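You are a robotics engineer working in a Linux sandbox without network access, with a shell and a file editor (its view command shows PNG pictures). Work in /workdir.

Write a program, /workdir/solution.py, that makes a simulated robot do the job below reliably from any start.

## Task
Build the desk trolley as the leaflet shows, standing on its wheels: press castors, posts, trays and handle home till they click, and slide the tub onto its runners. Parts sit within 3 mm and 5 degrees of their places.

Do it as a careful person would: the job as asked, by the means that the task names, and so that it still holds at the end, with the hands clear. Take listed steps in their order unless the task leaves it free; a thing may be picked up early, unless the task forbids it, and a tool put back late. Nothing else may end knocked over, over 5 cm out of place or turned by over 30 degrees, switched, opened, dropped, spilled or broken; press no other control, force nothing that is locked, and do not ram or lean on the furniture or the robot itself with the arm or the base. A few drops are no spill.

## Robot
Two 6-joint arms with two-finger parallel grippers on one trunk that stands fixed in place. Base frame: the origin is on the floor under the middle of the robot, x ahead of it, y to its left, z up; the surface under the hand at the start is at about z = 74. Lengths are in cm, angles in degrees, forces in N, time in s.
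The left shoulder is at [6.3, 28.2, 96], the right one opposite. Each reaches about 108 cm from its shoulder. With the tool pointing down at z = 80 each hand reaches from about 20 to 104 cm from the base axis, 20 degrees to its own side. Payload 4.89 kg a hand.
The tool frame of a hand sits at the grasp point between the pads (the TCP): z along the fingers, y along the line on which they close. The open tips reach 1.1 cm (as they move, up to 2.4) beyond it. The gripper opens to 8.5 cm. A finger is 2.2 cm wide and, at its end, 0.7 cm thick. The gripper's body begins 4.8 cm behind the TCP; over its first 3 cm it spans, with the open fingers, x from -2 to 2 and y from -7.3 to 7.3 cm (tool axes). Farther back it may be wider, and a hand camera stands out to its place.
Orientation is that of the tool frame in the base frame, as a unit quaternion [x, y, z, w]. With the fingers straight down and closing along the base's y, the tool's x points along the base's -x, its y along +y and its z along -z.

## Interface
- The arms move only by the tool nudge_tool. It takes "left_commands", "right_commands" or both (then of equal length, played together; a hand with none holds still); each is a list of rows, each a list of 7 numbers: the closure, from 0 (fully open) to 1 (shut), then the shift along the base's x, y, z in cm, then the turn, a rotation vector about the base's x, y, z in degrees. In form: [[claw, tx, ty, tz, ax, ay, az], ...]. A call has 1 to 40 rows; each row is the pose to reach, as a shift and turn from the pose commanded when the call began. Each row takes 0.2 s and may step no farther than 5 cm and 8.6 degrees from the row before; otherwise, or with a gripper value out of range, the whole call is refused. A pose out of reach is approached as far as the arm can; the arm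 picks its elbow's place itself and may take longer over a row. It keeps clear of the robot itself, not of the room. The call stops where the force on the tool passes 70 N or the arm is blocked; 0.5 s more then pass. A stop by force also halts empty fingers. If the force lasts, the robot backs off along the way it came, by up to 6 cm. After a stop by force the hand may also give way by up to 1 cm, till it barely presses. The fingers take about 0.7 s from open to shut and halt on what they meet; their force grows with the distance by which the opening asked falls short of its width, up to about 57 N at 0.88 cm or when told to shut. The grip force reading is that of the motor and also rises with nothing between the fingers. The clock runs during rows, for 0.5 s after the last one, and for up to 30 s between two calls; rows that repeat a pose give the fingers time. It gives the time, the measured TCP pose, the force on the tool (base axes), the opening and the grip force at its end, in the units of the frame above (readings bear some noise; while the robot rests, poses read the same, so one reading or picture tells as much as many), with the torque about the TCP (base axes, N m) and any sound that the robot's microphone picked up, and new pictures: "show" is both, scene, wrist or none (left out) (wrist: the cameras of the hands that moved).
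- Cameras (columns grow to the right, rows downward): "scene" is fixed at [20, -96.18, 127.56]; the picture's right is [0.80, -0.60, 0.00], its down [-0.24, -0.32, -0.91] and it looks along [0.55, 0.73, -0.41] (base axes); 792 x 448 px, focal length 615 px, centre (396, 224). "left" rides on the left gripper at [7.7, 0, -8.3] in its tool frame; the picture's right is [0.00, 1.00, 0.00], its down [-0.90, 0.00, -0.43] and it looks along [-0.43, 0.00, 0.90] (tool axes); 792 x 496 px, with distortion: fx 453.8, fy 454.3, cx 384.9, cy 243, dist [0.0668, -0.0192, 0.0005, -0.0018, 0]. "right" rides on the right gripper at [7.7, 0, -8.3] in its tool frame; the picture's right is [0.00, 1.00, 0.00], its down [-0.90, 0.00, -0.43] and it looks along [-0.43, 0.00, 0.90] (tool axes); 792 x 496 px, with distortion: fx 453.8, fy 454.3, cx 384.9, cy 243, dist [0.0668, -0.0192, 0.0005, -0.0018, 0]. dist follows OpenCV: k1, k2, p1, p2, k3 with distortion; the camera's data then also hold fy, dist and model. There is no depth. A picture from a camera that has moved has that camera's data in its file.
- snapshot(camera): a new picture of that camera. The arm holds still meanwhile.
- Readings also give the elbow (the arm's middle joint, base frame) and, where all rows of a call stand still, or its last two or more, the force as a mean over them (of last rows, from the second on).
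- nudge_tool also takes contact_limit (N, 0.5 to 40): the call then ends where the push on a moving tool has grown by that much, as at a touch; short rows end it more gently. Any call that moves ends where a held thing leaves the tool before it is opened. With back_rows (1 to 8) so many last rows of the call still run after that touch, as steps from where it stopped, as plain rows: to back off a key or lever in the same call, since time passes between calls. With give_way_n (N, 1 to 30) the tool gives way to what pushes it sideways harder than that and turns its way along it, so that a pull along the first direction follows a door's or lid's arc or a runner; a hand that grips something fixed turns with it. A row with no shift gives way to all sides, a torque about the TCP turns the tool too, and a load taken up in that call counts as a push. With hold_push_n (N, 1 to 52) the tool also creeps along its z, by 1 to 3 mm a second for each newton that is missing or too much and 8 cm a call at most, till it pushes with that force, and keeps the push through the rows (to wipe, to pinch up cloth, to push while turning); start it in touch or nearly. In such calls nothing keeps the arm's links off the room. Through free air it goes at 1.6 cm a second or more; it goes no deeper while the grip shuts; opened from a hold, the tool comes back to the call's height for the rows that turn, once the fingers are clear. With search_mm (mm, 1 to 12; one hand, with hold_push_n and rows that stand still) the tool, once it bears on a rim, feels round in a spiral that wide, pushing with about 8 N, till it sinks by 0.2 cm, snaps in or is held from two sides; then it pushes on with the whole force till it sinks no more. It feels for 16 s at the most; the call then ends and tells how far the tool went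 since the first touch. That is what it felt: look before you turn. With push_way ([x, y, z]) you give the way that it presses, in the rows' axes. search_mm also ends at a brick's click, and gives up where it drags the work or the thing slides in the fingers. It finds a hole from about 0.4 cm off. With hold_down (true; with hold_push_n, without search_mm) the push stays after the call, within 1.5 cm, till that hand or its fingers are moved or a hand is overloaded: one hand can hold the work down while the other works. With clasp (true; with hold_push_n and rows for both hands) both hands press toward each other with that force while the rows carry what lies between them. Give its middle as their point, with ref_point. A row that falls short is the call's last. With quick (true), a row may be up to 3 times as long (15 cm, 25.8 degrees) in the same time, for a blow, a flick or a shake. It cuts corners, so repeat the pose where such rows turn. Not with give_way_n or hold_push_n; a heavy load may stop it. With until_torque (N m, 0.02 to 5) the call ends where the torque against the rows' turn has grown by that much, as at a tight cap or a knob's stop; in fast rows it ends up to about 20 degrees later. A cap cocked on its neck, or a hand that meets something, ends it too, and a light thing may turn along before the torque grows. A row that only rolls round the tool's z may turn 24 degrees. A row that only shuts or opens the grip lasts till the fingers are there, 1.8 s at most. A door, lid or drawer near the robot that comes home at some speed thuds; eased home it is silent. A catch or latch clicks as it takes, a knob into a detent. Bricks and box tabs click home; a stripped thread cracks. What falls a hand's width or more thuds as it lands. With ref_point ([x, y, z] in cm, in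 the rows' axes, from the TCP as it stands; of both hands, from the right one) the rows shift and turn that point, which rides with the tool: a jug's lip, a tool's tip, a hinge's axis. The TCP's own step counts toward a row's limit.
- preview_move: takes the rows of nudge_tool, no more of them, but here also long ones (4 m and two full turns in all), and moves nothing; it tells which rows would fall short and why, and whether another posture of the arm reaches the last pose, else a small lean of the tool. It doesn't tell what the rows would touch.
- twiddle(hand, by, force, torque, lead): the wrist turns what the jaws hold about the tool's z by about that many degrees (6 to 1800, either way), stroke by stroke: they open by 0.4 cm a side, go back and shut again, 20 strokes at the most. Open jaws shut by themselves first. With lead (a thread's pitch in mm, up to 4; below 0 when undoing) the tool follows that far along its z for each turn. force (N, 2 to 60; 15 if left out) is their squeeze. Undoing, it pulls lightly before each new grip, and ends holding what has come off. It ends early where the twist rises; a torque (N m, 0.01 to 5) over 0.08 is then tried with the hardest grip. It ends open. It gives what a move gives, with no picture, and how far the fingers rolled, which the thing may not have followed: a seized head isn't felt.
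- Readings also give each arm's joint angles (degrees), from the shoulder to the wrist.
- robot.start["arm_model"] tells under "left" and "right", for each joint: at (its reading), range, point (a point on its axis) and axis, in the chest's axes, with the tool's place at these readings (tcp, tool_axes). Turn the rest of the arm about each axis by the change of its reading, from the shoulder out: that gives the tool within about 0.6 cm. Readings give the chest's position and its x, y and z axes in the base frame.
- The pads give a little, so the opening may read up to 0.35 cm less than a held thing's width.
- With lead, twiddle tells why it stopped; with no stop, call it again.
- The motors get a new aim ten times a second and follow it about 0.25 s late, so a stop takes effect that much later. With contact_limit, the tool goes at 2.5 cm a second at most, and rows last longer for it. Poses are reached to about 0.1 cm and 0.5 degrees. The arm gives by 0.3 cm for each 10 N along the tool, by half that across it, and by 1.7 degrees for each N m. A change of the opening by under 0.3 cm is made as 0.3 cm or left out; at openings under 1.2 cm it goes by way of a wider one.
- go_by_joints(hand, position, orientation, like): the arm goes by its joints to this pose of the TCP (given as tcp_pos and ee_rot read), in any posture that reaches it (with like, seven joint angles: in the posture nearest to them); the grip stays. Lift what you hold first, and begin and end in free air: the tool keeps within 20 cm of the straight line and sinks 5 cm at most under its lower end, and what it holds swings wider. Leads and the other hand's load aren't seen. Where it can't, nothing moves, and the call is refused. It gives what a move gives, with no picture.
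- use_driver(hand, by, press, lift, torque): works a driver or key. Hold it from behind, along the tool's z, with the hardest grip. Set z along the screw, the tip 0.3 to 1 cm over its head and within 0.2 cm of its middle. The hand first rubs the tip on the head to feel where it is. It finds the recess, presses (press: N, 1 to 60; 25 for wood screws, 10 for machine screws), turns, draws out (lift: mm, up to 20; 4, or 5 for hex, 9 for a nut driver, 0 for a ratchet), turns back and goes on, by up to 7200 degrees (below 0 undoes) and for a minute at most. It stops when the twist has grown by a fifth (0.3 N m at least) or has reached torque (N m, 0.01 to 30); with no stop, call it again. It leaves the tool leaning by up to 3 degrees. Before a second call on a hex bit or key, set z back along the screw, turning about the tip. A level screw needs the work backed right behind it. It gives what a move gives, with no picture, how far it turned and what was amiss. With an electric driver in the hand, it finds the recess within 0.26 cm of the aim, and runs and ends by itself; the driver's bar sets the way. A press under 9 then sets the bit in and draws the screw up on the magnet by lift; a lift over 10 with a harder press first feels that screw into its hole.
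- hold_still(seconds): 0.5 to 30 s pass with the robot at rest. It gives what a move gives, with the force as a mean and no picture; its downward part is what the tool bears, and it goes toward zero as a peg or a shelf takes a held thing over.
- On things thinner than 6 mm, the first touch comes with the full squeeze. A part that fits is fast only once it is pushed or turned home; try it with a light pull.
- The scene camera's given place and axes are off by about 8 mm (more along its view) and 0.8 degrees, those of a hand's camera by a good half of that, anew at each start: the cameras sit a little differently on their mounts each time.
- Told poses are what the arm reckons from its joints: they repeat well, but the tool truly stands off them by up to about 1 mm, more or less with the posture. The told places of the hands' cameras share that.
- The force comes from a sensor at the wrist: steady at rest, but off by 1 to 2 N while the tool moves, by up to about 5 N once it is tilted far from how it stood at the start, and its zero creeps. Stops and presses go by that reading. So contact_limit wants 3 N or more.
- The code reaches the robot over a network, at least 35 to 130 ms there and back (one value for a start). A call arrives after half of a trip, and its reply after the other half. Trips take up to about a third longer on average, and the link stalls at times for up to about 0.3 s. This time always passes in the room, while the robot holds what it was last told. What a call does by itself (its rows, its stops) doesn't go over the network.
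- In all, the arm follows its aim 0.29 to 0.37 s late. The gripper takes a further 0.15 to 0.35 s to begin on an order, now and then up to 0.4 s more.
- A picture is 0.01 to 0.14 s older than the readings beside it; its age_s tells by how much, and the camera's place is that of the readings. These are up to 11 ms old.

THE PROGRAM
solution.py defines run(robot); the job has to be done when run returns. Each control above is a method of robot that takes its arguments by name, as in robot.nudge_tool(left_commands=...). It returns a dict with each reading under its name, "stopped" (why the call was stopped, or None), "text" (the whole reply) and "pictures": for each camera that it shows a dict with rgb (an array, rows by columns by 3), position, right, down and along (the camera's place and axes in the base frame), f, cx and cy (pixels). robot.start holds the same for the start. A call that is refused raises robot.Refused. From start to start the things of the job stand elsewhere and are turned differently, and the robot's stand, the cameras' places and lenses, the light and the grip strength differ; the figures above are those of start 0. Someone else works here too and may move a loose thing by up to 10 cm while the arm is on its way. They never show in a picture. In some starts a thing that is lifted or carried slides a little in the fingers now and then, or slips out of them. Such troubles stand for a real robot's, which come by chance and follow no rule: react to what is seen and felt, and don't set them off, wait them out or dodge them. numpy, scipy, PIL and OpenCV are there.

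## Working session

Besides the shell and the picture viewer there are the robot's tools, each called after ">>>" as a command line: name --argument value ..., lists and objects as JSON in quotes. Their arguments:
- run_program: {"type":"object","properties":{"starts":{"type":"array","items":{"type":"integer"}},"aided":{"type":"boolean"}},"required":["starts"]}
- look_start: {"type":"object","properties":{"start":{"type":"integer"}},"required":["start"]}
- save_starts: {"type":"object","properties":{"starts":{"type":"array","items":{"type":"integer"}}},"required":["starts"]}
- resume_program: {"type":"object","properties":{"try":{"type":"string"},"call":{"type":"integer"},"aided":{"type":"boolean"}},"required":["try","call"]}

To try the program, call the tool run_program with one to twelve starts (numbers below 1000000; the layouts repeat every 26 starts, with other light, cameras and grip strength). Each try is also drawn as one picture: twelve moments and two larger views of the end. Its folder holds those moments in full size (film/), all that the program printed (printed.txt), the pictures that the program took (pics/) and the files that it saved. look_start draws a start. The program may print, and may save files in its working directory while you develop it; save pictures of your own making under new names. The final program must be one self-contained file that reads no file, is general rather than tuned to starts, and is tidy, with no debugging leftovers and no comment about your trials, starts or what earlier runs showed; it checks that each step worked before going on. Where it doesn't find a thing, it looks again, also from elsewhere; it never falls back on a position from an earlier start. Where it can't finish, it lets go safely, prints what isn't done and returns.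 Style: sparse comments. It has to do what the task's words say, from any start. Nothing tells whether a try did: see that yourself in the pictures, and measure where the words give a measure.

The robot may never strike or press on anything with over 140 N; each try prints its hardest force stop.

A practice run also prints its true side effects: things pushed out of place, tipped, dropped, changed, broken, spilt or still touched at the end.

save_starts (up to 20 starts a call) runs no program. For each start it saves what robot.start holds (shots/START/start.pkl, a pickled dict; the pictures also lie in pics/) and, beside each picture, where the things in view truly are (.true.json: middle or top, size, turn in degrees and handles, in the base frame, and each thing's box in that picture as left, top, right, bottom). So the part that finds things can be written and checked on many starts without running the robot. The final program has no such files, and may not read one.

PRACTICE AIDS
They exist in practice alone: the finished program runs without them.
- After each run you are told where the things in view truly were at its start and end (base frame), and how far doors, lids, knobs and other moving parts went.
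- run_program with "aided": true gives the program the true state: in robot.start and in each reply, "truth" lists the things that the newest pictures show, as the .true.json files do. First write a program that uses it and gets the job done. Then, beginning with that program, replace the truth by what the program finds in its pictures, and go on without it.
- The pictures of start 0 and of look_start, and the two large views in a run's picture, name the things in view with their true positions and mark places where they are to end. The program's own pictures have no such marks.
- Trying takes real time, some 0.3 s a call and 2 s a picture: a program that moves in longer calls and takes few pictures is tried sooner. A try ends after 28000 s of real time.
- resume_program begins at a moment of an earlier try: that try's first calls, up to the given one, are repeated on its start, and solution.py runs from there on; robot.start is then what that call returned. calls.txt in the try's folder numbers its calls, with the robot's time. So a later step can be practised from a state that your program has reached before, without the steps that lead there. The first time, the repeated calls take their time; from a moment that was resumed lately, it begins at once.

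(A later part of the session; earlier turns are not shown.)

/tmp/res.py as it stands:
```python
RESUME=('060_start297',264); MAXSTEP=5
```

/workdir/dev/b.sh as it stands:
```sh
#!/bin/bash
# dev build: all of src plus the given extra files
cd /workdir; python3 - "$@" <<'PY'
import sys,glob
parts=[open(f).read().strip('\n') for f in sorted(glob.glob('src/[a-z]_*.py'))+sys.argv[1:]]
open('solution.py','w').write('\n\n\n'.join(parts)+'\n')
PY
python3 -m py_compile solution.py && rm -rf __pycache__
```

```bash
cd /workdir; cat src/i_grasp.py
```

```text
# ---------------------------------------------------------------- taking hold

class Grasp:
    """A tool pose in a part's axes. A castor held by its wheel swings, so it has other such poses later."""

    def __init__(self, T, width, opening, cost=0.0, later=None):
        self.T, self.width, self.opening, self.cost = T, width, opening, cost
        self.swings, self.later = bool(later), later or [(0.0, T)]
        self.back = 6.0

    def run_up(self, T):
        return [backed(T, share * self.back) for share in (0, 0.25, 0.5, 1)]


def jaws(point, closing, lean, depth, way=-Z):
    """The tool pose that has the point between its pads, depth beyond the TCP."""
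    R = frame(way, closing) @ turn(Y, -lean)
    return pose(R, point - depth * R[:, 2])


def fan(point, closing, leans, depths, width, opening, cost=0.0, way=-Z, fussy=1 / 60):
    """Grasps that share a closing line; the first lean and depth are the best."""
    return [Grasp(jaws(point, side * closing, lean, depth, way), width, opening,
                  cost + fussy * abs(lean - leans[0]) + 0.4 * abs(depth - depths[0]))
            for side in (1, -1) for lean in leans for depth in depths]


def castor_grasps():
    grasps = []
    for side, depth, opening in itertools.product((Y, -Y), (1.3, 1.8, 2.3), (4.2, 3.4)):
        later = [(abs(lean - 25) / 80, jaws(AXLE, side, lean, depth)) for lean in (25, 10, 40, -10, -25)]
        grasps += [Grasp(jaws(AXLE, side, lean, depth), WHEEL_WIDTH, opening, 0.6 * depth - 0.4 * opening + 0.9, later)
                   for lean in range(0, 360, 12)]
    leans = [side * lean for lean in range(35, 126, 10) for side in (1, -1)]
    grasps += fan(AXLE + 0.05 * X, X, leans, (1.2, 1.7, 2.2), 3.1, 4.6, 1.0, fussy=0)
    for z, spin in itertools.product((0, -0.5), (0, 65, 90, 115)):
        grasps += fan(z * Z, turn(Z, spin) @ Y, leans, (1.6, 1.9), 1.45, 2.4, 1.5, fussy=0)
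    return grasps


def post_grasps():
    """By the upper end, for pressing it in."""
    return [grasp for spin in range(0, 180, 15) for below, cost in ((1.2, 0), (2.6, 0.5))
            for grasp in fan((POST - below) * Z, turn(Z, spin) @ Y, (30, 20, 40, 50, 58), (0, 0.8, 1.6, 2.3), 2.0, 3.6, cost)]


def cross_grasps():
    """Across a post that lies with its x axis down, for taking it out of a tight spot."""
    return [Grasp(jaws(z * Z, k * turn(Z, spin) @ Y, k * (90 + lean), 1.6 + abs(lean) / 62), 2.0, opening,
                  2.4 - opening / 2 + abs(z - 4) / 8)
            for k, spin, opening in itertools.product((1, -1), (0, 10, -10, 22, -22), (3.4, 2.7))
            for z in (4, 2.3, 5.8, 0.9, 7.4, -0.2, 8.6) for lean in (0, 20, -20, 40, -40, 55) if -0.3 < z - lean / 50 < 8.7]


def wall_grasps(point, closing, cost=0.0):
    return fan(np.array(point), closing, (10, -5, 25, -20, 35, -35, 45), (1.7, 2.1, 2.5), WALL, 3.0, cost, fussy=1 / 120)


def tray_grasps():
    long = [((x, k * (WALL_Y - WALL / 2), 1.4), Y, abs(x) / 15) for k in (1, -1) for x in (-5, -2.5, 0, 2.5, 5)]
    short = [((k * (WALL_X - WALL / 2), y, 1.4), X, 1.0) for k in (1, -1) for y in (-1.5, 0, 1.5)]
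    return [grasp for spot in long + short for grasp in wall_grasps(*spot)]


def bar_grasps(rolls, leans, places, depths):
    return [grasp for roll in rolls for y in places
            for grasp in fan(BAR + y * Y, turn(Y, roll) @ X, leans, depths, 1.58, 3.4, abs(y) / 8, turn(Y, roll) @ -Z, 1 / 120)]


def leg_grasps():
    """By one leg of the handle, which leaves its bar to the other hand."""
    return [grasp for side in (np.eye(3), MIRROR) for spot, width in ((LEG[0] - 0.6 * Z, 2.02), ((LEG[1] + LEG[2]) / 2, 1.6))
            for grasp in fan(spot @ side, Y, range(0, 360, 15), (1.0, 1.4, 1.7, 2.1), width, 3.4, 2 - width, fussy=0)]


def base_grasps():
    """Over the floor and the rim of a long side, from beside it."""
    grasps = [grasp for k in (1, -1) for x in (0, 2, -2)
              for grasp in fan(np.array([x, k * (WALL_Y - 1.5), RIM / 2]), Z, (0, 6, -6, 12, -12, 24, -24), (1.2, 1.7),
                               2.55, 4.6, abs(x) / 5, -k * Y)]
    for grasp in grasps:
        grasp.back = 3.6
    return grasps


def touches(point, width, way=-Z):
    """The fingertips a little above a point, ready to press it."""
    return [Grasp(jaws(point - (0.7 + 1.1 * abs(np.sin(np.radians(lean)))) * way, turn(Z, spin) @ Y, lean, fingertip(width), way),
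                  width, width, abs(lean) / 25) for spin in range(0, 360, 15) for lean in (0, 8, 16, 25)]


def rubs(post, way):
    """The fingertips a little above a lying post, ready to slide or roll it that way."""
    along, side = post.T[:3, 2], np.cross(Z, way)
    leans = (0, 15, -15, 30, -30, 45, -45) if abs(way @ along) > 0.5 else (0,)
    return [Grasp(inv(post.T) @ jaws(post.middle + by * along + 0.2 * way + (1.7 + 1.1 * abs(np.sin(np.radians(lean)))) * Z,
                                     k * side, lean, fingertip(0.6)), 0.6, 0.6, abs(lean) / 30 + abs(by) / 4)
            for k in (1, -1) for lean in leans for by in (0, 1.5, -1.5, 3, -2.5)]


def nudges(way):
    """Tool poses with the open fingertips at the tub's wall, to push it that way."""
    for lean, side in itertools.product(np.radians((40, 50, 30)), (-X, X)):
        cos, sin = np.cos(lean), np.sin(lean)
        yield jaws(1.4 * Z - TUB_WALL * way - 1.1 * (cos * way + sin * Z), side * way[1], 0, fingertip(4.5), sin * way - cos * Z)


POST_GRASPS = post_grasps()
GRASPS = {"castor": castor_grasps(), "post": POST_GRASPS + cross_grasps(), "shelf": tray_grasps(), "top": tray_grasps(),
          "handle": leg_grasps(), "base": base_grasps(),
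          "tub": [grasp for k in (1, -1) for x in (0, 2, -2) for grasp in wall_grasps((x, k * 5.9, 2.4), Y, abs(x) / 6)]}


def slant(poses):
    """A cost for tools that don't point down."""
    return (np.degrees(np.arccos(np.clip(-poses[:, 2, 2], -1, 1))) / 60) ** 2


Plan = collections.namedtuple("Plan", "cost arm grasp hold goal", defaults=[None] * 4)


class Handler(Looker):
    """Takes things up and puts them down. With whim, it doesn't stick to the easiest grasp."""

    whim = 0.0

    def choose(self, thing, grasps, goals=None, arms=None, extra=(), skip=(), held=False):
        """The easiest free grasp with which the thing can be set into one of the goals, given as (cost, pose)."""
        known = {}

        def tightness(arm, grasp, T, placing):
            key = arm, grasp.opening, placing, (T.round(3) + 0.0).tobytes()
            if key not in known:
                things = self.around(arm, [self.other(arm), thing, *skip]) + list(extra)
                poses = grasp.run_up(T)
                room = self.clearance(arm, poses[:1], things, grasp.opening, 1.0)[0]
                if room > 0:
                    room = self.clearance(arm, poses + [shifted(T, up * Z) for up in (1.5, 4)], things, grasp.opening, 1.0).min()
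                if room > 0 and not placing:
                    room = min(room, self.clearance(arm, poses, [thing], grasp.opening, 1.0).min())
                known[key] = np.inf if room < 0.17 else 2 * max(0.6 - room, 0)
            return known[key]

        picks = thing.T @ np.array([grasp.T for grasp in grasps])
        options = []
        for arm in arms or self.arms:
            first = np.array([grasp.cost for grasp in grasps]) + (0 if held else arm.strain(picks) + slant(picks))
            whim = self.whim * self.random.random(len(grasps))
            options += [(cost + whim[k], arm, k) for k, cost in enumerate(first) if cost < 5]
        best = Plan(np.inf)
        for cost, arm, k in sorted(options, key=lambda option: option[0]):
            if cost >= best.cost:
                break
            grasp, ends = grasps[k], [(0.0, grasps[k].T, None)]
            if goals:
                ends = [(a + b, hold, j) for a, hold in grasp.later for j, (b, _) in enumerate(goals)]
                tools = np.array([goals[j][1] @ hold for _, hold, j in ends])
                more = np.array([end[0] for end in ends]) + arm.strain(tools) + slant(tools)
                ends = [(more[n], *ends[n][1:]) for n in np.argsort(more) if cost + more[n] < best.cost]
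            if ends and not held:
                cost += tightness(arm, grasp, picks[k], False)
            for more, hold, j in ends:
                if cost + more >= best.cost:
                    break
                total = cost + more + (tightness(arm, grasp, goals[j][1] @ hold, True) if goals else 0)
                if total < best.cost:
                    best = Plan(total, arm, grasp, hold, j)
        return best if best.arm else None

    def approach(self, arm, thing, grasp, spread):
        """Brings the open fingers round the thing, after a last look at it."""
        self.spread(arm, grasp.opening)
        self.make_way(arm, [backed(thing.T @ grasp.T, by) for by in (-3, 0, 3)])
        self.travel(arm, backed(thing.T @ grasp.T, grasp.back))
        if not confirm([self.look(arm)], thing, spread, bodies(self.things, thing)):
            raise Trouble(f"the {thing.name} is not where it was")
        other = self.other(arm)
        if other.load is thing:
            other.hold = inv(other.T) @ thing.T
        T = thing.T @ grasp.T
        if self.clearance(arm, grasp.run_up(T), width=grasp.opening, care=1).min() < 0:
            raise Trouble(f"there is no room for the fingers at the {thing.name}")
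        if self.settle(arm, backed(T, min(4, grasp.back))):
            self.slide(arm, T, 0.8, 6)
        if apart(arm.T, T)[0] > 0.3:
            self.slide(arm, backed(T, grasp.back))
            raise Trouble(f"the fingers didn't get to the {thing.name}")

    def seize(self, arm, thing, grasp, spread):
        self.approach(arm, thing, grasp, spread)
        self.close(arm, thing, grasp)

    def close(self, arm, thing, grasp):
        arm.grasp = grasp
        self.spread(arm, 0)
        if abs(arm.width - grasp.width) > 0.2 + 0.06 * grasp.width:
            self.let_go(arm)
            raise Trouble(f"the fingers missed the {thing.name}")

    def take(self, arm, thing, grasp):
        spread = [0.3, 0.3, 0.1, 1, 1, 3] if thing.name == "castor" or self.other(arm).load else [0.4, 0.4, 0.08, 0.3, 0.3, 2]
        self.seize(arm, thing, grasp, spread)
        arm.load, arm.hold, arm.held_width = thing, inv(arm.T) @ thing.T, arm.width
        arm.lay = thing.T[:3, :3]

    def pick(self, arm, thing, grasp):
        self.take(arm, thing, grasp)
        self.shift(arm, 4 * Z, 1.5)

    def let_go(self, arm):
        grasp, arm.grasp, arm.load = arm.grasp, None, None
        self.spread(arm, grasp.opening)
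        ways = [backed(arm.aim, 6), shifted(arm.aim, 6 * Z), shifted(backed(arm.aim, 4), 4 * Z)]
        rooms = [self.clearance(arm, course(arm.side, arm.aim, T, 1.0), width=arm.gap).min() for T in ways]
        self.slide(arm, ways[int(np.argmax(np.array(rooms) + (0.2, 0, 0)))], 2.0)

    def set_down(self, arm, T):
        """Lowers the load to that pose, or till it touches, and lets go."""
        goal = T @ inv(arm.hold)
        self.travel(arm, shifted(goal, 3.5 * Z))
        self.slide(arm, shifted(goal, -0.3 * Z), 0.35, 5)
        self.relax(arm)
        arm.load.T, arm.load = T, None
        self.spread(arm, arm.width + 0.4)
        self.let_go(arm)

    def elbow_room(self, things):
        """For each cell of the plan: how far it is from the things and from the table's edges."""
        free = (open_table(self.table, self.leaflet) & (PLAN[..., 0] > self.table.edge + 2)).astype(np.uint8)
        free = cv2.dilate(free, np.ones((1, 11), np.uint8))
        for thing in things:
            cv2.fillConvexPoly(free, cv2.convexHull(cells(thing.corners())[:, ::-1].copy()), 0)
        return CELL * cv2.distanceTransform(free, cv2.DIST_L2, 5)

    def spots_for(self, arm, avoid):
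        """Poses for the load on free spots of the table, the easiest first. A post lies or stands, the rest lies as before."""
        thing, lays = arm.load, [(0.0, arm.lay)]
        if thing.name == "post":
            lays = [(0.0, frame(X, Y) @ frame(Z, np.cross(Z, arm.hold[2, :3])).T), (1.5, np.eye(3))]
        room = self.elbow_room([other for other in self.things[2:] if other is not thing] + list(avoid))
        spots, balls = PLAN[::4, ::4][room[::4, ::4] > 2], filling(thing.shape, 0.8)
        poses, costs = [], []
        for (first, lay), yaw in itertools.product(lays, range(-165, 181, 15)):
            R = turn(Z, yaw) @ lay
            T = np.tile(resting(thing.shape, pose(R, -R @ np.mean(thing.bounds, 0))), (len(spots), 1, 1))
            under = apply(T[0], balls[:, :3])[:, :2] + spots[:, None]
            gap = (room[tuple(np.moveaxis(cells(under), 2, 0))] - balls[:, 3]).min(1)
            T[:, :2, 3] += spots
            tools = T @ inv(arm.hold)
            cost = first + arm.strain(tools) + slant(tools) + np.linalg.norm(spots - thing.middle[:2], axis=1) / 40
            cost += apart(tools[0], arm.T)[1] / 300 + np.maximum(4.5 - gap, 0) ** 2 / 5 + self.whim * self.random.random()
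            poses += list(T[gap > 0.8])
            costs += list(cost[gap > 0.8])
        return distinct((poses[k] for k in np.argsort(costs)[:np.isfinite(costs).sum()]), 60, 6, 20)

    def put_aside(self, arm, avoid=(), serves=None):
        """Lays the load on a free spot of the table; if it can, on one that serves."""
        thing, spots = arm.load, self.spots_for(arm, avoid)
        grasp = Grasp(inv(arm.hold), arm.grasp.width, arm.grasp.opening)
        for rise in (0.4, 1.6):
            free = [T for T in spots if self.choose(thing, [grasp], [(0.0, shifted(T, rise * Z))], [arm], held=True)]
            if free:
                return self.set_down(arm, next(filter(serves or np.any, free), free[0]))
        raise Trouble(f"there is no free spot for the {thing.name}")

    def hand_over(self, giver, grasps, goals=None):
        """Passes the load to the other hand, in a grasp that serves one of the goals."""
        taker, thing = self.other(giver), giver.load
        giving, balls = Thing("hand", hand_shape(3.4), inv(giver.hold)), filling(hand_shape(3.4), 0.3)
        fits = lambda grasp: min((giving.distance(apply(T, balls[:, :3]), 3) - balls[:, 3]).min() for T in grasp.run_up(grasp.T))
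        plans = [self.choose(thing, [grasp], goals, [taker], held=True) for grasp in grasps if grasp.cost < 0.4 and fits(grasp) > 1]
        places = np.tile(np.eye(4), (20000, 1, 1))
        places[:, :3, :3] = Rotation.random(len(places), self.random).as_matrix()
        places[:, :3, 3] = self.random.uniform((self.table.edge + 10, -45, 84), (self.table.edge + 22, 30, 112), (len(places), 3))
        gives = places @ inv(giver.hold)
        first = giver.strain(gives) + slant(gives) + (places[:, 2, 3] - TABLE) / 20
        rest, free = self.around(giver, [taker, thing]), first < 4
        for by in (0, 6):
            free[free] = self.clearance(giver, gives[free] @ pose(None, -by * Z), rest) > 2.5
        places, gives, first = places[free], gives[free], first[free]
        options = []
        for plan in filter(None, plans):
            takes = places @ plan.grasp.T
            cost = first + plan.cost + taker.strain(takes) + slant(takes)
            options += [(cost[k], k, plan) for k in np.argsort(cost)[:150] if np.isfinite(cost[k])]
        for _, k, plan in sorted(options, key=lambda option: option[0])[:1500]:
            give, take = giver.grasp.run_up(gives[k]), plan.grasp.run_up(places[k] @ plan.grasp.T)
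            if (self.clearance(taker, take, rest, 3.4).min() > 2.5
                    and self.clearance(taker, take, giver.things(give[0], 3.4), 3.4).min() > 0.8
                    and self.clearance(giver, give, taker.things(take[0], 3.4), 3.4).min() > 0.8):
                break
        else:
            raise Trouble(f"there is no room to pass the {thing.name} on")
        self.travel(giver, gives[k])
        self.measure(giver)
        self.take(taker, thing, plan.grasp)
        taker.lay = giver.lay
        self.let_go(giver)
        return plan

    def measure(self, arm, spots=(), helps=1):
        """Finds afresh how the load sits in the hand and, with spots on it to watch, where the trolley stands."""
        helper, thing = self.other(arm), arm.load
        P = apply(thing.T, thing.core[::1 + len(thing.core) // 12])
        P = np.vstack([P, *itertools.islice(itertools.cycle(spots), len(P) // 2)])
        self.pause()
        views = [self.look(arm)]
        if helps == 1:
            views.append(self.watch(helper, P, thing, [views[0].eye]))
        for _ in range(helps if helps > 1 else 0):
            views.append(self.watch(helper, P, thing, [view.eye for view in views[1:]], (64, 75, 84)))
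        swings = arm.grasp.swings
        if swings:
            thing.T = thing.T @ about_axle(arm.swing)
        pivot = AXLE if swings else apply(inv(arm.hold), 1.2 * Z)
        fit = thing.fit([0.3, 0.06, 0.3, 2.5, 8 if swings else 4, 1.5], axes=arm.T[:3, :3], pivot=pivot)
        found = lambda by: refit(views, fit.at(swung(thing.T, turn(arm.T[:3, 1], by), apply(thing.T, pivot))), bodies(self.things, thing))
        fits = [found(0)]
        if fits[0].score < 0.55 and thing.name != "castor":  # it may have swung far between the pads
            best = max((found(by) for by in (-60, -40, -20, 20, 40, 60)), key=SCORE)
            if best.score > fits[0].score + 0.1:
                fits, fit = [best], fit.at(best.T)
        if len(spots):
            self.trolley.T = self.levelled(self.trolley.T)
            others = bodies([other for other in self.things if other is not thing], self.trolley)
            fits = register(views, [fit, self.trolley.fit(STANDING)], others)
        if min(fit.score for fit in fits) < TRUSTED:
            raise Trouble(f"the {thing.name} or the trolley is not where it was")
        for body, fit in zip((thing, self.trolley), fits):
            body.T = fit.T
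        if swings:
            arm.swing = np.degrees(np.arctan2(-thing.T[2, 0], thing.T[2, 2]))
            thing.T = thing.T @ about_axle(-arm.swing)
        arm.hold = inv(arm.T) @ thing.T
```

```bash
cd /workdir; cat dev/rec.py; cat dev/r.sh; ls dev; ls runs | tail -15
```

```text
import pickle, time, traceback
MAXCALL=MAXSTEP=1e9; WATCH=(); VERBOSE=JOINTS=0; SEEN=set(); PICS=[]; LOG=open('log.txt','w'); CALLS=[0]; BIN=open('pics.bin','wb')
def P4(T): return '(%.2f %.2f %.2f y%.1f t%.1f)'%(*T[:3,3],heading(T[:3,0]),angle(T[:3,2],Z))
def log(*a): print(f'[{CALLS[0]} p{len(PICS)} {time.process_time():.0f}s]',*a,file=LOG,flush=True)
class Done(BaseException): pass
T0=time.time()
class Spy:
    def __init__(s,r): s.r=r; s.start=r.start; s.Refused=r.Refused
    def __getattr__(s,k):
        f=getattr(s.r,k)
        def g(**kw):
            if CALLS[0]>=MAXCALL: raise Done
            CALLS[0]+=1; r=f(**kw); s.last=r
            if VERBOSE and k!='snapshot': log(k,{a:(len(v),np.round(v[-1],1).tolist()) if 'comm' in a else v for a,v in kw.items()},r['text'][:VERBOSE].replace('\n',' | '))
            for h,sd in (('left',1),('right',-1)):
                if h+'_commands' in kw:
                    qr=np.delete(np.array(r[h+'_joint angles']),2); qm=joints(sd,[pose(Rotation.from_quat(r[h+'_ee_rot']).as_matrix(),r[h+'_tcp_pos'])])[0]
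                    if np.abs(qr-qm).max()>6 or JOINTS: log('   JOINTS',h,qr.round(0),'model',qm.round(0),np.round(r[h+'_tcp_pos'],1),len(kw[h+'_commands']),'t',r['t'],r['text'].split('\n')[0][:150]*(not r['text'].startswith('t:')))
            if r.get('stopped'): h='left' if 'left_commands' in kw else 'right'; log('   STOP',r['stopped'].replace('stopped in ','').replace('the force on the tool changed by as much as was asked','touch')[:31],r[h+'_tcp_pos'],r[h+'_ft_force'])
            for l in r['text'].split('\n'):
                if 'out of reach' in l: h='left' if 'left_commands' in kw else 'right'; log('   TEXT',l.replace('out of reach, approached as far as the arm can','')[:200],r[h+'_tcp_pos'],r[h+'_joint angles'])
            for l in r['text'].split('\n'):
                if l.startswith('heard'): log('  ',l)
            return r
        return g
_look=Mover.look
def look(self,arm):
    v=_look(self,arm); p=dict(self.robot.last['pictures'][arm.name]); b=cv2.imencode('.png',p['rgb'],[cv2.IMWRITE_PNG_COMPRESSION,1])[1]; p['rgb']=(BIN.tell(),b.size); BIN.write(b.tobytes()); BIN.flush()
    v.n=len(PICS)
    if WATCH:
        tr=self.robot.last.get('truth') or []
        log('     truth',arm.name,[(t['name'][:12],t.get('centre'),t.get('yaw'),t.get('tilt')) for t in tr if any(w in t['name'] for w in WATCH)])
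    PICS.append(dict(pic=p,cam=arm.name,T={a.name:a.T for a in self.arms},w={a.name:a.width for a in self.arms},err=arm.camera.error,cast=arm.camera.cast,things=[(t.name,t.T) for t in self.things],wanted=dict(self.wanted),call=CALLS[0],fits=[])); return v
Mover.look=look
_adjust=adjust
def adjust(views,fits,*a,**k):
    r=_adjust(views,fits,*a,**k); LAST[:]=[views,fits]; return r
LAST=[[],[]]
_refit=refit; _register=register
def refit(views,*a,**k):
    r=_refit(views,*a,**k); LAST[:]=[views,[r]]; return r
def register(views,*a,**k):
    r=_register(views,*a,**k); LAST[:]=[views,r]; return r
def keep():
    for v in LAST[0]: PICS[v.n]['fits']+=[(f.shape.__dict__,f.T,f.score) for f in LAST[1]]
    return 'pics',[v.n for v in LAST[0]],'scores',[round(float(f.score),2) for f in LAST[1]]
def show(x):
    if isinstance(x,Arm): return x.name
    if isinstance(x,Thing): return x.name+(P4(x.T) if x.T is not None else '')
    if isinstance(x,np.ndarray): return P4(x) if x.shape==(4,4) else str(x.round(2)) if x.size<5 else ''
    if isinstance(x,Grasp): return f'G(w{x.width:.1f} o{x.opening} c{x.cost:.2f})'
    if isinstance(x,Plan): return f'Plan({x.cost:.2f} {x.arm.name} {show(x.grasp)})'
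    if isinstance(x,(str,int,bool,float,type(None),np.bool_)): return str(x)
    return ''
def traced(name,after=None,before=True):
    f=getattr(Builder,name)
    def g(self,*a,**k):
        if before: log(name,*map(show,a))
        try: r=f(self,*a,**k)
        except Trouble as t:
            if not getattr(t,'told',0): t.told=1; log('!!',name,t,*(keep() if LAST else ()))
            raise
        if after: log('  ',name,'->',*after(self,r,*a))
        return r
    setattr(Builder,name,g)
for n in 'mount_castor mount_post mount_tray mount_handle hang_tub push_tub turn_over carry_base move_trolley coax rub drag_to_edge drag make_room clear_away recover put_aside hand_over steady poke set_down fetch persist'.split(): traced(n,before=n not in('fetch','persist'))
traced('take_stock',lambda s,r,*a:[show(t) for t in s.things[2:] if t.name!='holder' and not (t.name=='post' and t.T[2,2]>0.99)]+[len(s.holders),len(s.parts('post'))],False)
traced('steady',lambda s,r,*a:[show(s.trolley),*keep()],False)
traced('inspect',lambda s,r,t:[show(t),*keep()],False)
traced('approach',lambda s,r,arm,t,g,sp:[arm.name,show(t),show(g),'tool',P4(arm.T),*keep()],False)
traced('close',lambda s,r,arm,*a:[arm.width],False)
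traced('measure',lambda s,r,arm,*a:[show(arm.load),show(s.trolley),'hold',np.round(arm.hold[:3,3],2),'swing %.1f'%arm.swing if arm.grasp.swings else '',*keep()],False)
traced('lay_in',lambda s,r,*a:[P4(inv(s.trolley.T@r[1])@r[0].T),*keep()],False)
traced('locate_tub',lambda s,r,*a:[P4(inv(s.trolley.T@TUB_HOME)@s.tub.T),show(s.trolley),*keep()],False)
traced('locate_trolley',lambda s,r,*a:[show(s.trolley),*keep()],False)
traced('insert',lambda s,r,arm,*a:[(arm.T[:3,3]-r[:3,3]).round(2),(arm.force-s.unloaded).round(1),'tool',P4(arm.T)],False)
_follow=Builder.follow
def follow(self,arm,poses,**k):
    r=_follow(self,arm,poses,**k)
    if k.get('contact_limit')==20: log('   dip',(arm.T[:3,3]-poses[-1][:3,3]+(0,0,.3 if arm.load.name=='post' else .65)).round(2),(arm.force-self.unloaded).round(1))
    return r
Builder.follow=follow
_relax=Builder.relax
def relax(self,arm):
    log('   relax',P4(arm.T),(arm.force-getattr(self,'unloaded',0)).round(1),self.snapped); _relax(self,arm)
Builder.relax=relax
_travel=Builder.travel
def travel(self,arm,goal,*a):
    A=arm.aim
    try: _travel(self,arm,goal,*a)
    except Trouble: log('   travel',arm.name,P4(A),'->',P4(goal),self.clearance(arm,[A,goal]).round(2),'other',P4(self.other(arm).T)); STATES['t%d'%CALLS[0]]=dump(self),goal; raise
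    if apart(arm.T,goal)[0]>0.3 or apart(arm.T,goal)[1]>1.5: log('   SHORT',arm.name,P4(A),'->',P4(goal),'at',P4(arm.T),'other',P4(self.other(arm).T))
Builder.travel=travel
STATES={}; STEP=[0]; RESUME=None
def dump(s):
    return dict(more=dict(wheel_seats=list(s.wheel_seats),tub_off=s.tub_off,rolled=s.rolled),grasps=[a.grasp and a.grasp.__dict__.copy() for a in s.arms],step=STEP[0],wanted=dict(s.wanted),things=[{k:(dict(v.__dict__) if k=='shape' else v) for k,v in t.__dict__.items() if k!='crate'} for t in s.things],
                arms=[(a.camera.error,a.camera.cast,a.claw,a.T,a.width) for a in s.arms])
def restore(s,d):
    s.wanted=dict(d['wanted']); s.things=[]
    for t in d['things']:
        sh=Shape(); sh.__dict__.update(t['shape']); sh.tubes=[k if len(k)==6 else (*k,np.zeros(3)) for k in sh.tubes]; th=Thing(t['name'],sh); th.__dict__.update({k:v for k,v in t.items() if k!='shape'}); s.things.append(th)
        if th.name in SHAPES: th.reshape(SHAPES[th.name])
    s.table,s.leaflet,s.trolley=s.things[:3]; s.holders=s.parts('holder'); s.__dict__.update(d.get('more',{})); s.tub=(s.parts('hanging tub') or [None])[0]
    for a,g in zip(s.arms,d.get('grasps',[])): a.grasp=g and Grasp(g['T'],g['width'],g['opening'])
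    for a,(e,c,claw,T,w) in zip(s.arms,d['arms']): a.camera.error,a.camera.cast,a.claw,a.T,a.aim,a.width=e,c,claw,T,T,w
_persist=Builder.persist; _calibrate=Builder.calibrate; SKIP=[0]
def persist(self,step,*a):
    if step==self.calibrate: return _persist(self,step)
    STEP[0]+=1
    if STEP[0]<SKIP[0]: return
    STATES[CALLS[0]]=dump(self); log('== step',STEP[0],'wall %.0f'%(time.time()-T0))
    if STEP[0]>MAXSTEP: raise Done
    return _persist(self,step,*a)
def calibrate(self):
    if not RESUME: return _calibrate(self)
    d=pickle.load(open(f'/workdir/runs/{RESUME[0]}/states.pkl','rb'))[RESUME[1]]; restore(self,d); self.scatter=3.0; self.calibrated=True; SKIP[0]=d['step']; CALLS[0]=RESUME[1]
Builder.persist=persist; Builder.calibrate=calibrate
_run=run
def run(robot):
    if 'left_tcp_pos' not in robot.start: robot.start=robot.hold_still(seconds=0.5)
    try: _run(Spy(robot))
    except Done: pass
    except Exception: log(traceback.format_exc()); print(traceback.format_exc()[-600:])
    finally: log('end'); pickle.dump(PICS,open('pics.pkl','wb')); pickle.dump(STATES,open('states.pkl','wb'))
#!/bin/bash
# build for resume: r.sh RUN CALL ['python statements']
cd /workdir; echo "RESUME=('$(basename runs/$1*)',$2); $3" > /tmp/res.py; dev/b.sh dev/rec.py /tmp/res.py
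b.sh
drop.py
drop2.py
e1.py
e10.py
e11.py
e11b.py
e12.py
e13.py
e14.py
e15.py
e16.py
e17.py
e18.py
e19.py
e2.py
e3.py
e30.py
e31.py
e4.py
e5.py
e6.py
e7.py
e8.py
e9.py
ed.py
r.sh
rec.py
s1.py
s2.py
s3.py
s4.py
s5.py
xb.sh
xlib.py
xm.py
069_start347
069_start348
069_start349
070_start350
070_start351
070_start352
070_start353
070_start354
070_start355
070_start356
070_start357
070_start358
070_start359
070_start360
070_start361
```

```bash
cd /workdir; cat src/f_robot.py; cat src/h_look.py
```

```text
# ---------------------------------------------------------------- moving

OPEN = 8.5
TRUNK = 22.8, 30
KNUCKLES = np.array([(0, 5.7, -8.5, 1.2), (0, -5.7, -8.5, 1.2), (0, 0, -12.8, 4.0), (0, 0, -9, 4.0), (8, 0, -9.8, -2.2)])
FOREARM_END = 7.9
LINK_RADII = np.array([8.9, 5.7, 6.7, 5.7, 5.4])
LINK, ALONG = portions(np.array([5, 1, 7, 3, 3]))
ALONG = ALONG + 0.5 / np.bincount(LINK)[LINK, None]
LINK_BALLS = np.eye(6)[LINK] * (1 - ALONG) + np.eye(6)[LINK + 1] * ALONG


def backed(T, by):
    return shifted(T, -by * T[:3, 2])


def off_trunk(corners):
    return np.maximum(corners[:, -1, 0] - TRUNK[0], np.abs(corners[:, -1, 1]) - TRUNK[1])


def carried(points, poses):
    return points[:, :3] @ poses[:, :3, :3].transpose(0, 2, 1) + poses[:, None, :3, 3]


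def off_itself(poses, corners):
    """How far the wrist keeps from the trunk, and the hand from its own forearm."""
    fold = np.linalg.norm(carried(KNUCKLES, poses) - corners[:, None, 3], axis=2) - KNUCKLES[:, 3] - FOREARM_END
    return np.minimum(fold.min(1), off_trunk(corners))


def nearest(P, r, things, care):
    """For each set of balls, its least distance from the things, up to care."""
    lo, hi = (P - r[:, None]).min(1), (P + r[:, None]).max(1)
    least = np.full(len(P), float(care))
    for thing in things:
        corners = thing.corners()
        near = ((lo < corners.max(0) + care) & (hi > corners.min(0) - care)).all(1)
        if near.any():
            least[near] = np.minimum(least[near], (thing.distance(P[near], r + care) - r).min(1))
    return least


def room_for(thing, poses, things, care=3.0):
    others = [other for other in things if other is not thing]
    return nearest(carried(thing.balls, np.asarray(poses)), thing.balls[:, 3], others, care)


class Arm:
    def __init__(self, name):
        self.name, self.side = name, 1 if name == "left" else -1
        self.camera = Camera()
        self.claw, self.aim, self.short = 0.0, None, False
        self.grasp = self.load = self.hold = self.lay = None
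        self.held_width = self.swing = 0.0

    def read(self, reply):
        get = lambda key: reply[self.name + "_" + key]
        self.T = pose(Rotation.from_quat(get("ee_rot")).as_matrix(), get("tcp_pos"))
        self.force, self.width = np.array(get("ft_force")), float(get("grip_width"))
        if self.load:
            self.load.T = self.T @ self.hold

    @property
    def gap(self):
        return round(max(self.width, 0.0), 1)

    @property
    def shoulder(self):
        return SHOULDER * (1, -self.side, 1)

    @property
    def rest(self):
        return pose(leaning(-10 * self.side, 10), (46, 46 * self.side, 104))

    def bearing(self, point):
        return heading(point - self.shoulder)

    def reaches(self, poses):
        return leeway(joints(self.side, poses)) >= 0

    def strain(self, poses):
        """A cost that grows toward the arm's limits, and is infinite at them."""
        q = joints(self.side, poses)
        spare = np.minimum(leeway(q), 6 * off_itself(np.asarray(poses), skeleton(self.side, q)[1]))
        return np.where(spare > 2, np.maximum(1 - spare / 15, 0) ** 2, np.inf)

    def things(self, T=None, width=None):
        """The hand and the links as things in the other arm's way."""
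        T = self.T if T is None else T
        points = skeleton(self.side, joints(self.side, [T]))[1][0]
        links = Shape()
        for a, b, r in zip(points, points[1:], LINK_RADII):
            links.rod(a - 0.85 * r * unit(b - a), b + 0.85 * r * unit(b - a), r)
        return [Thing("hand", hand_shape(self.gap if width is None else width), T), Thing("links", links, np.eye(4))]


class Mover:
    """The two arms among the things on the table."""

    def __init__(self, robot):
        self.robot = robot
        self.left, self.right = self.arms = [Arm(name) for name in HANDS]
        self.things = []
        self.snapped = False
        self.random = np.random.default_rng(1)
        self.read(robot.start)
        for arm in self.arms:
            arm.aim = arm.T

    def other(self, arm):
        return self.right if arm is self.left else self.left

    def read(self, reply):
        for arm in self.arms:
            arm.read(reply)
        self.snapped |= any(line.startswith("heard") and ("snap" in line or "click" in line)
                            for line in reply["text"].split("\n"))
        for arm in self.arms:
            if arm.load and arm.width < 0.6 * arm.held_width:
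                name, arm.load = arm.load.name, None
                raise Trouble(f"the {name} slipped out of the fingers")

    def pause(self, seconds=0.5):
        self.read(self.robot.hold_still(seconds=seconds))

    def look(self, arm):
        picture = self.robot.snapshot(camera=arm.name)["pictures"][arm.name]
        screens = [(hand_shape(arm.gap, False), arm.T)] + [thing.body for thing in self.other(arm).things()]
        return View(picture, arm.camera, screens)

    def follow(self, arm, poses, **options):
        """Runs through the poses; gives the reason if it was stopped."""
        poses = list(poses)
        while poses:
            rows = []
            for T in poses[:40]:
                row = np.concatenate([[arm.claw], T[:3, 3] - arm.aim[:3, 3], turn_vector(T[:3, :3] @ arm.aim[:3, :3].T)])
                if rows and (np.linalg.norm(row[4:] - rows[-1][4:]) > 8.4 or np.linalg.norm(row[4:]) > 150):
                    break
                rows.append(row)
            try:
                reply = self.robot.nudge_tool(**{arm.name + "_commands": np.array(rows).tolist()}, **options)
            except self.robot.Refused as refusal:
                raise Trouble(f"a move was refused: {refusal}")
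            aim, poses = poses[len(rows) - 1], poses[len(rows):]
            arm.read(reply)
            arm.short = "out of reach" in reply["text"] and max(apart(arm.T, aim)) > 0.8
            stopped = reply["stopped"] or arm.short and "out of reach"
            arm.aim = arm.T if stopped else aim
            self.read(reply)
            if stopped:
                return stopped

    def slide(self, arm, T, step=3.0, touch=None):
        """Straight to T. With touch, only till the push has grown by so much; tells whether it got there."""
        options = {"contact_limit": touch} if touch else {}
        for _ in range(3):
            stopped = self.follow(arm, [*course(arm.side, arm.aim, T, step), T], **options)
            if not stopped or "left the tool" not in stopped:
                break
        return not stopped

    def shift(self, arm, by, step=3.0, touch=None):
        return self.slide(arm, shifted(arm.aim, by), step, touch)

    def settle(self, arm, goal, touch=None):
        """In free air: to goal as the joints read it. Tells whether the hand is there."""
        for _ in range(3):
            far, bent = apart(arm.T, goal)
            arm.aim = arm.T
            if far < 0.04 and bent < 0.2:
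                return True
            if not self.slide(arm, goal, 1.5, touch if far > 0.3 else None):
                return False
        far, bent = apart(arm.T, goal)
        return far < 0.2 and bent < 1.0

    def relax(self, arm):
        """Takes the push off without moving."""
        self.slide(arm, arm.T)

    def spread(self, arm, width):
        claw = float(np.clip(1 - width / OPEN, 0, 1))
        if claw != arm.claw:
            arm.claw = claw
            for _ in range(4):
                before = arm.width
                if "force" in (self.follow(arm, [arm.aim] * 3) or ""):
                    raise Trouble("the fingers met something")
                if abs(arm.width - before) < 0.05 or abs(arm.width - width) < 0.15:
                    break

    def around(self, arm, skip=()):
        """The things in an arm's way; skip may name the other arm too."""
        other = self.other(arm)
        return [thing for thing in self.things if thing not in skip] + ([] if other in skip else other.things())

    def clearance(self, arm, poses, things=None, width=None, care=3.0, anyway=False):
        """How near the arm comes to the things, for each pose; -99 where it can't be had. With no width: as it is now."""
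        poses, things = np.asarray(poses), self.around(arm) if things is None else things
        q = joints(arm.side, poses)
        corners = skeleton(arm.side, q)[1]
        good = (leeway(q) >= 0) & (off_itself(poses, corners) > 0) | anyway
        result = np.full(len(poses), -99.0)
        balls = filling(hand_shape(arm.gap if width is None else width), 0.3)
        if arm.load and width is None:
            balls = np.vstack([balls, np.column_stack([apply(arm.hold, arm.load.balls[:, :3]), arm.load.balls[:, 3]])])
        if good.any():
            P = np.concatenate([carried(balls, poses[good]), LINK_BALLS @ corners[good]], 1)
            r = np.concatenate([balls[:, 3], LINK_RADII[LINK]])
            result[good] = nearest(P, r, [thing for thing in things if thing is not arm.load], care)
        return result

    def drawn_in(self, arm, T):
        """The pose moved toward the shoulder till it is in reach."""
        toward = unit((arm.shoulder - T[:3, 3]) * (1, 1, 0))
        poses = [shifted(T, toward * d) for d in range(0, 40, 2)]
        return poses[int(np.argmax(arm.reaches(poses)))]

    def routes(self, arm, A, B):
        """Plain and low ways first, unless the robot has just cut one short."""
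        raised = lambda T, z: self.drawn_in(arm, shifted(T, (z - T[2, 3]) * Z))
        if not arm.short:
            yield [B]
            for high in max(A[2, 3], B[2, 3]) + np.array([0, 4, 8, 13, 19, 26, 34]):
                up, over = raised(A, high), raised(B, high)
                for low in np.arange(A[2, 3], min(high - 2, A[2, 3] + 13), 4) if arm.load else ():
                    yield [raised(A, low), over, B]
                yield [up, over, B]
                if arm.load and apart(A, B)[1] > 45:
                    yield [up, pose(B[:3, :3], up[:3, 3]), over, B]
        middle = course(arm.side, A, B, 4.0)
        back = [shifted(backed(T, 5), 5 * Z) for T in (A, B)]
        aside = lambda T, far: shifted(T, far * self.random.uniform((-1, -0.4, -0.2), (0.4, 1, 1)) * (1, arm.side, 1))
        for k in range(60):
            via = aside(middle[self.random.integers(len(middle))], 28)
            yield [back[0], via, back[1], B] if k % 2 else [via, B]
        for k in range(120):
            yield [aside(A, 25), *[aside(arm.rest, 12)] * (k % 2), aside(B, 20), B]

    def route(self, arm, goal, things):
        """Stops on a way to goal that keeps well off the things, and the poses along it."""
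        start = arm.aim
        trunk_room = lambda poses: off_trunk(skeleton(arm.side, joints(arm.side, poses))[1]) / 2
        ends = self.clearance(arm, [start, goal], things, anyway=np.array([True, False]))
        trunk_ends = trunk_room([start, goal])
        cramped = self.clearance(arm, [start], [])[0] < 0
        best = -np.inf, None, None
        for stops in self.routes(arm, start, goal) if ends[1] >= 0 else ():
            stops = [b for a, b in zip([start] + stops, stops) if max(apart(a, b)) > 0.01 or b is goal]
            path = np.concatenate([course(arm.side, a, b, 2.0) for a, b in zip([start] + stops, stops)])
            q = joints(arm.side, [start, *path])
            if np.abs(np.diff(q, axis=0)).max() > 25 or leeway(q).min() < min(leeway(q)[0], 0) - 0.5:
                continue
            if arm.load and path[:, 0, 3].min() < min(start[0, 3], goal[0, 3], self.table.edge + 8) - 1:
                continue
            near = [np.linalg.norm(path[:, :3, 3] - T[:3, 3], axis=1) for T in (start, goal)]
            wanted = lambda ends: np.minimum(2.0, np.minimum(*(np.clip(c, -1, 2) - 0.25 + 0.12 * d for c, d in zip(ends, near))))
            room = self.clearance(arm, path, things, anyway=np.arange(len(path)) < 3 * cramped)
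            spare = np.minimum(room - wanted(ends), trunk_room(path) - wanted(trunk_ends)).min()
            if spare > best[0] and room.min() > np.clip(ends[0] - 0.1, -3, 0.3):
                best = spare, stops, path
            if best[0] >= 0:
                break
        return best[1:]

    def make_way(self, arm, poses):
        """Parks the other arm if it is idle and near any of the poses."""
        other = self.other(arm)
        if not other.grasp and self.clearance(arm, poses, other.things(), care=4, anyway=True).min() < 3:
            self.park(other)

    def travel(self, arm, goal, first=True):
        """To goal through free air; with first, an idle other arm has to make way."""
        other = self.other(arm)
        if first and not other.grasp:
            path = self.route(arm, goal, self.around(arm, [other]))[1]
            if path is not None:
                self.make_way(arm, path)
        for _ in range(6):
            stops = self.route(arm, goal, self.around(arm))[0]
            if stops and all(self.slide(arm, T, 3.0 if arm.load else 4.5) for T in stops):
                break
            if stops and not arm.short:
                raise Trouble("the arm met something on its way")
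            if first and not other.grasp:
                self.park(other)
        else:
            raise Trouble("there is no free way for the arm")
        if apart(arm.T, goal)[0] > 0.2 or apart(arm.T, goal)[1] > 0.7:
            self.pause()
        arm.aim = arm.T

    def park(self, arm):
        for up in (0, 8, 16):
            T = shifted(arm.rest, up * Z)
            if self.clearance(arm, [T])[0] > 2:
                return self.travel(arm, T, False) if apart(arm.T, T)[0] > 1 else None
# ---------------------------------------------------------------- taking stock

KIT = {"castor": 4, "post": 8, "shelf": 1, "top": 1, "handle": 1, "tub": 1}
SHAPES = {"castor": castor_shape(), "post": post_shape(), "shelf": tray_shape("shelf"), "top": tray_shape("top"),
          "handle": handle_shape(), "tub": tub_shape()}
SWIVEL = Shape().rod(0 * Z, (WHEELS_HIGH - STUB - 0.1) * Z, 2.4, 0, (0, 0))
STANDING = [0.5, 0.5, 0.08, 0.1, 0.1, 2]


def new_part(name, T=None):
    return Thing(name, SHAPES[name], T, (BLACK, GREY) if name == "castor" else (CREAM,))


def racked(thing):
    return thing.name == "post" and thing.T[2, 2] > 0.99 and abs(thing.T[2, 3] - TABLE - BLOCKS[0][2]) < 0.3


class Looker(Mover):
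    """Keeps track of the loose parts, and of the trolley, whose axes are those of its base."""

    def __init__(self, robot):
        super().__init__(robot)
        self.trolley = Thing("base", tray_shape("base"))
        self.wanted = dict(KIT)
        self.table = self.leaflet = None
        self.holders, self.wheel_seats = [], []
        self.scatter, self.calibrated, self.rolled = 0.0, False, False

    def parts(self, *names):
        return [thing for thing in self.things if thing.name in (names or KIT)]

    @property
    def upright(self):
        return self.trolley.T[2, 2] > 0

    @property
    def deck(self):
        """The pose of the trolley's highest tray, in its axes."""
        return pose(None, TIER * (2 - self.wanted["shelf"] - self.wanted["top"]) * Z)

    def levelled(self, T):
        """The trolley's pose as it must be on the table: on its wheels, or on its rim."""
        level = flat(*T[:2, 3], TABLE + WHEELS_HIGH, heading(T[:3, 0]))
        return level if T[2, 2] > 0 else shifted(level, (RIM - WHEELS_HIGH) * Z) @ UPSIDE_DOWN

    def sweep(self):
        """Pictures of the whole table from above; from a little elsewhere each further time."""
        views, scatter, self.scatter = [], self.scatter, 3.0
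        for arm, ys in ((self.right, (-8, -32, -56)), (self.left, (-6, 14, 34))):
            self.park(self.other(arm))
            self.spread(arm, OPEN)
            for x, y, pitch in [(70, y, 4) for y in ys] + [(97, y, 24) for y in ys[::-1]]:
                point = (x, y, TABLE) + scatter * self.random.uniform(-1, 1, 3)
                poses = [self.drawn_in(arm, sighting(point, distance, 0.5 * arm.bearing(point), pitch))
                         for distance in (44, 49, 54)]
                free = self.clearance(arm, poses) > 1.5
                if free.any():
                    self.travel(arm, poses[int(free.argmax())])
                    views.append(self.look(arm))
        return views

    def circle(self, arm, point):
        """Pictures of one spot from many sides, with the hand rolled both ways."""
        views = []
        for distance, yaw, pitch, roll in ((30, 0, 15, 0), (29, 0, 20, 85), (27, 40, 42, 0), (23, 0, 40, 0),
                                           (27, -40, 42, 0), (29, 0, 20, -85), (25, 0, 0, 0)):
            poses = [sighting(point, distance + back, arm.bearing(point) + yaw, pitch + more, roll)
                     for back in (0, 4, 8) for more in (0, 8, 16, 24)]
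            free = self.clearance(arm, poses) > 1.5
            if free.any():
                self.travel(arm, poses[int(free.argmax())])
                views.append(self.look(arm))
        return views

    def calibrate(self):
        """Finds how the hand cameras sit on their mounts, from pictures of the trays."""
        room = Thing("room", Shape().box((45, -95, 60), (130, 70, 86), 0).box((90, -50, 60), (130, 35, 90), 0)
                     .box((96, -50, 60), (130, 35, 102), 0), np.eye(4))
        self.things, self.holders = [room], []
        for arm in self.arms:
            arm.camera = Camera()
        trays = [self.trolley, new_part("shelf"), new_part("top")]
        wide = self.sweep()
        found = find_trays(wide, trays, (), [0.6, 0.6, 0.8, 0.05, 0.05, 4], 1)
        if not found:
            raise Trouble("the three trays are not in view")
        for tray, fit in zip(trays, found):
            tray.T = resting(tray.shape, fit.T)
        room.reshape(Shape().box((45, -95, 60), (130, 70, 85), 0))
        self.things = [room, find_table(wide)[1]]
        close = []
        for arm in (self.left, self.right):
            self.park(self.other(arm))
            close += self.circle(arm, self.trolley.middle)
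        self.align_cameras(trays, wide, close)
        self.table, self.leaflet = find_table(wide)
        self.things = [self.table, self.leaflet, self.trolley]
        self.take_stock(wide + close)
        self.calibrated = True

    def align_cameras(self, trays, wide, close):
        mounts = [Mount(arm.camera) for arm in self.arms]
        fits = [tray.fit([1, 1, 0.02, 0.05, 0.05, 3]) for tray in trays]
        for fit, tray in zip(fits, trays):
            fit.views = wide + close if tray is self.trolley else best_views(wide, tray, 4)
        adjust(wide + close, fits, ((30, True), (22, True)) + COARSE + FINE[2:], mounts)
        for fit, tray in zip(fits, trays):
            tray.T = fit.T
        if fits[0].score < TRUSTED:
            raise Trouble("the cameras don't agree on the base")

    def find_trolley(self, views):
        trolley = self.trolley
        trolley.T = self.levelled(trolley.T)
        others = bodies(self.things, trolley)
        if confirm(views, trolley, STANDING, others):
            return
        sides = [np.eye(4)] * (not self.wanted["castor"]) + [UPSIDE_DOWN] * (self.wanted["post"] == KIT["post"])
        trays, body, fits = self.parts("shelf", "top", "tub"), trolley.core[trolley.core[:, 2] > 0], []
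        for side in sides:
            height = self.levelled(side)[2, 3] - TABLE + (2.2 + self.deck[2, 3]) * (side[2, 2] > 0)
            spots = [T @ side for T in find_rectangles(views, (20.9, 13.9), height, (CREAM,), 3, trays)]
            spots += search(views, trolley, body[::2], trolley.middle[:2], 22, spun([side[:3, :3]], 5)[:36], (0,), 2, trays, 0.6)
            for T in spots:
                poses = [self.levelled(T @ flat(0, 0, 0, yaw)) for yaw in (0, 180)]
                poses.sort(key=lambda T: apart(T, trolley.T)[1])
                fits.append(best_fit(views, trolley, poses[:2 - self.wanted["top"]], LYING, others))
        lying = [thing for thing in trays if thing.middle[2] < TABLE + 4]
        fits = [fit for fit in fits if fit.score > TRUSTED and room_for(trolley, [fit.T], lying)[0] > -0.9]
        if not fits:
            raise Trouble("the trolley is not in view")
        trolley.T = max(fits, key=lambda fit: fit.score - apart(fit.T, trolley.T)[0] / 100).T
        self.rolled |= self.upright

    def take_stock(self, views):
        """Checks the things that are known against the views, and seeks the parts that are missing."""
        there = lambda thing: thing.name != "castor" and confirm(views, thing, LYING, bodies(self.things, thing))
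        stood, riders = self.trolley.T, []
        for thing in self.holders + self.parts():
            if not there(thing):
                self.things.remove(thing)
                riders += [thing] * bool(room_for(thing, [thing.T], [self.trolley])[0] < 0)
        self.holders = [thing for thing in self.holders if thing in self.things]
        self.find_trolley(views)
        for thing in riders:
            thing.T = self.trolley.T @ inv(stood) @ thing.T
            if thing.name in KIT and there(thing):
                self.things.append(thing)
        missing = lambda name: self.wanted[name] - len(self.parts(name))
        known = lambda: self.things[1:]
        trays = [new_part(name) for name in ("shelf", "top") if missing(name)]
        for tray, fit in zip(trays, find_trays(views, trays, known()) if trays else ()):
            self.note(tray.name, fit)
        if missing("tub"):
            self.note("tub", find_tub(views, new_part("tub"), known()))
        for size in BLOCKS:
            if all(holder.size != size for holder in self.holders):
                found = find_block(views, size, known())
                self.holders += found
                self.things += found
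                if found and size == BLOCKS[0]:
                    self.things += find_racked_posts(views, found[0], known())[:max(missing("post"), 0)]
        for corner in CORNERS:
            if missing("post") > 0 and self.upright:
                seat = self.trolley.T @ self.deck @ pose(None, corner + (RIM + 0.4) * Z)
                self.note("post", find_in_socket(views, new_part("post"), seat, known()))
        free = open_table(self.table, self.leaflet)
        for name in ("handle", "post"):
            while missing(name) > 0 and self.note(name, find_slender(views, new_part(name), known(), free)):
                pass
        for tray in [new_part("shelf", self.trolley.T @ self.deck)] + self.parts("shelf", "top", "tub"):
            while missing("post") > 0 and self.note("post", find_inside(views, new_part("post"), tray, known())):
                pass
        for name in ("handle", "post"):
            if missing(name) > 0:
                self.seek(name, cream_spots(views, known(), free))
        if missing("castor") > 0:
            self.things += find_castors(views, known() + self.wheels(), free, missing("castor"))
        if missing("castor") > 0:
            self.seek("castor", dark_spots(views, known() + self.wheels(), free, 3))

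    def seek(self, name, spots):
        """Looks from close by at spots that have the colour of a missing part."""
        for xy in spots:
            if len(self.parts(name)) < self.wanted[name]:
                R, shape = turn(Y, 90), SHAPES[name]
                self.things.append(new_part(name, resting(shape, pose(R, (*xy, 0) - R @ shape.middle))))
                try:
                    self.inspect(self.things[-1])
                except Trouble:
                    self.things.pop()

    def wheels(self):
        return [Thing("wheel", SWIVEL, self.trolley.T @ seat, (BLACK, GREY)) for seat in self.wheel_seats]

    def note(self, name, fit):
        if fit and fit.score > TRUSTED:
            self.things.append(new_part(name, fit.T))
            return True

    def watch(self, arm, P, but=None, eyes=(), pitches=(38, 52, 64, 75), distances=(23, 29, 36)):
        """A picture with the points in sight, taken from another side than the eyes."""
        centre = P.mean(0)
        poses = np.array([sighting(centre, distance, arm.bearing(centre) + yaw, pitch)
                          for distance in distances for pitch in pitches for yaw in range(-105, 106, 15)])
        lenses = (poses @ LENS)[:, :3, 3]
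        cost = arm.strain(poses) + np.linalg.norm(lenses - centre, axis=1) / 20
        cost += np.linalg.norm(poses[:, :3, 3] - arm.T[:3, 3], axis=1) / 80
        for eye in eyes:
            cost += 1.5 * (unit(lenses - centre) @ unit(eye - centre)) ** 2
        other = self.other(arm)
        things = self.around(arm, [] if other.grasp else [other])
        screens = [(inv(thing.T), thing) for thing in things if thing is not but and thing is not self.table]
        queue = [(cost[k], False, k) for k in np.nonzero(np.isfinite(cost))[0]]
        heapq.heapify(queue)
        tries = 0
        while queue and tries < 6:
            value, judged, k = heapq.heappop(queue)
            if not judged:
                hidden = np.zeros(len(P), bool)
                for back, thing in screens:
                    eye, Q = apply(back, lenses[k]), apply(back, P)
                    if thing.crate.hides(eye, Q).any():
                        hidden |= thing.shape.hides(eye, Q)
                heapq.heappush(queue, (value + 3 * hidden.mean(), True, k))
            elif self.clearance(arm, poses[[k]], things, care=4)[0] > 3:
                tries += 1
                if self.route(arm, poses[k], things)[0]:
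                    self.travel(arm, poses[k])
                    return self.look(arm)
        raise Trouble("there is no free place to look from")

    def nearer(self, thing):
        return min(self.arms, key=lambda arm: math.dist(arm.shoulder, thing.middle))

    def inspect(self, thing):
        """Finds from close by how a small part lies."""
        if racked(thing) or thing.name not in ("castor", *SEARCHES):
            return
        arm, views = self.nearer(thing), []
        for pitches in ((10, 25, 40), (45, 58), (45, 58)):
            views.append(self.watch(arm, apply(thing.T, thing.core), thing, [view.eye for view in views], pitches,
                                    (19, 24, 31) if thing.name == "castor" else (23, 29, 36)))
        rest = [other for other in self.things[1:] if other is not thing]
        if thing.name == "castor":
            return self.inspect_castors(views, thing)
        if not confirm(views, thing, LOOSE, bodies(rest)):
            thing.T = fit_loose(views, thing, thing.middle[:2], rest).T
            if not confirm(views, thing, LOOSE, bodies(rest), FINE):
                raise Trouble(f"the {thing.name} is not where it was")
        if thing.name == "post" and thing.T[2, 2] < 0.99:
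            thing.T = pose(frame(thing.T[:3, 2], np.cross(Z, thing.T[:3, 2])), thing.T[:3, 3])

    def inspect_castors(self, views, first):
        """Finds a castor afresh, and with it those that lie close by."""
        off = lambda castor, spot=first.middle: math.dist(castor.middle, spot)
        near = sorted((castor for castor in self.parts("castor") if off(castor) < 6), key=off)
        known = [thing for thing in self.things[1:] if thing not in near] + self.wheels()
        free = open_table(self.table, self.leaflet) & (np.linalg.norm(PLAN - first.middle[:2], axis=2) < 7)
        found = find_castors(views, known, free, len(near))
        if not found:
            raise Trouble("the castor is not where it was")
        unseen = sorted(near, key=lambda old: min(off(new, old.middle) for new in found))[len(found):]
        for old, new in zip([castor for castor in near if castor not in unseen], sorted(found, key=off)):
            old.T = new.T
        if first in unseen:
            raise Trouble("the castor is not where it was")

    def locate_trolley(self, arm):
        corners = apply(self.levelled(self.trolley.T), CORNERS)
        self.find_trolley([self.watch(arm, corners, self.trolley, pitches=(15, 28, 40), distances=(29, 34, 40))])
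```

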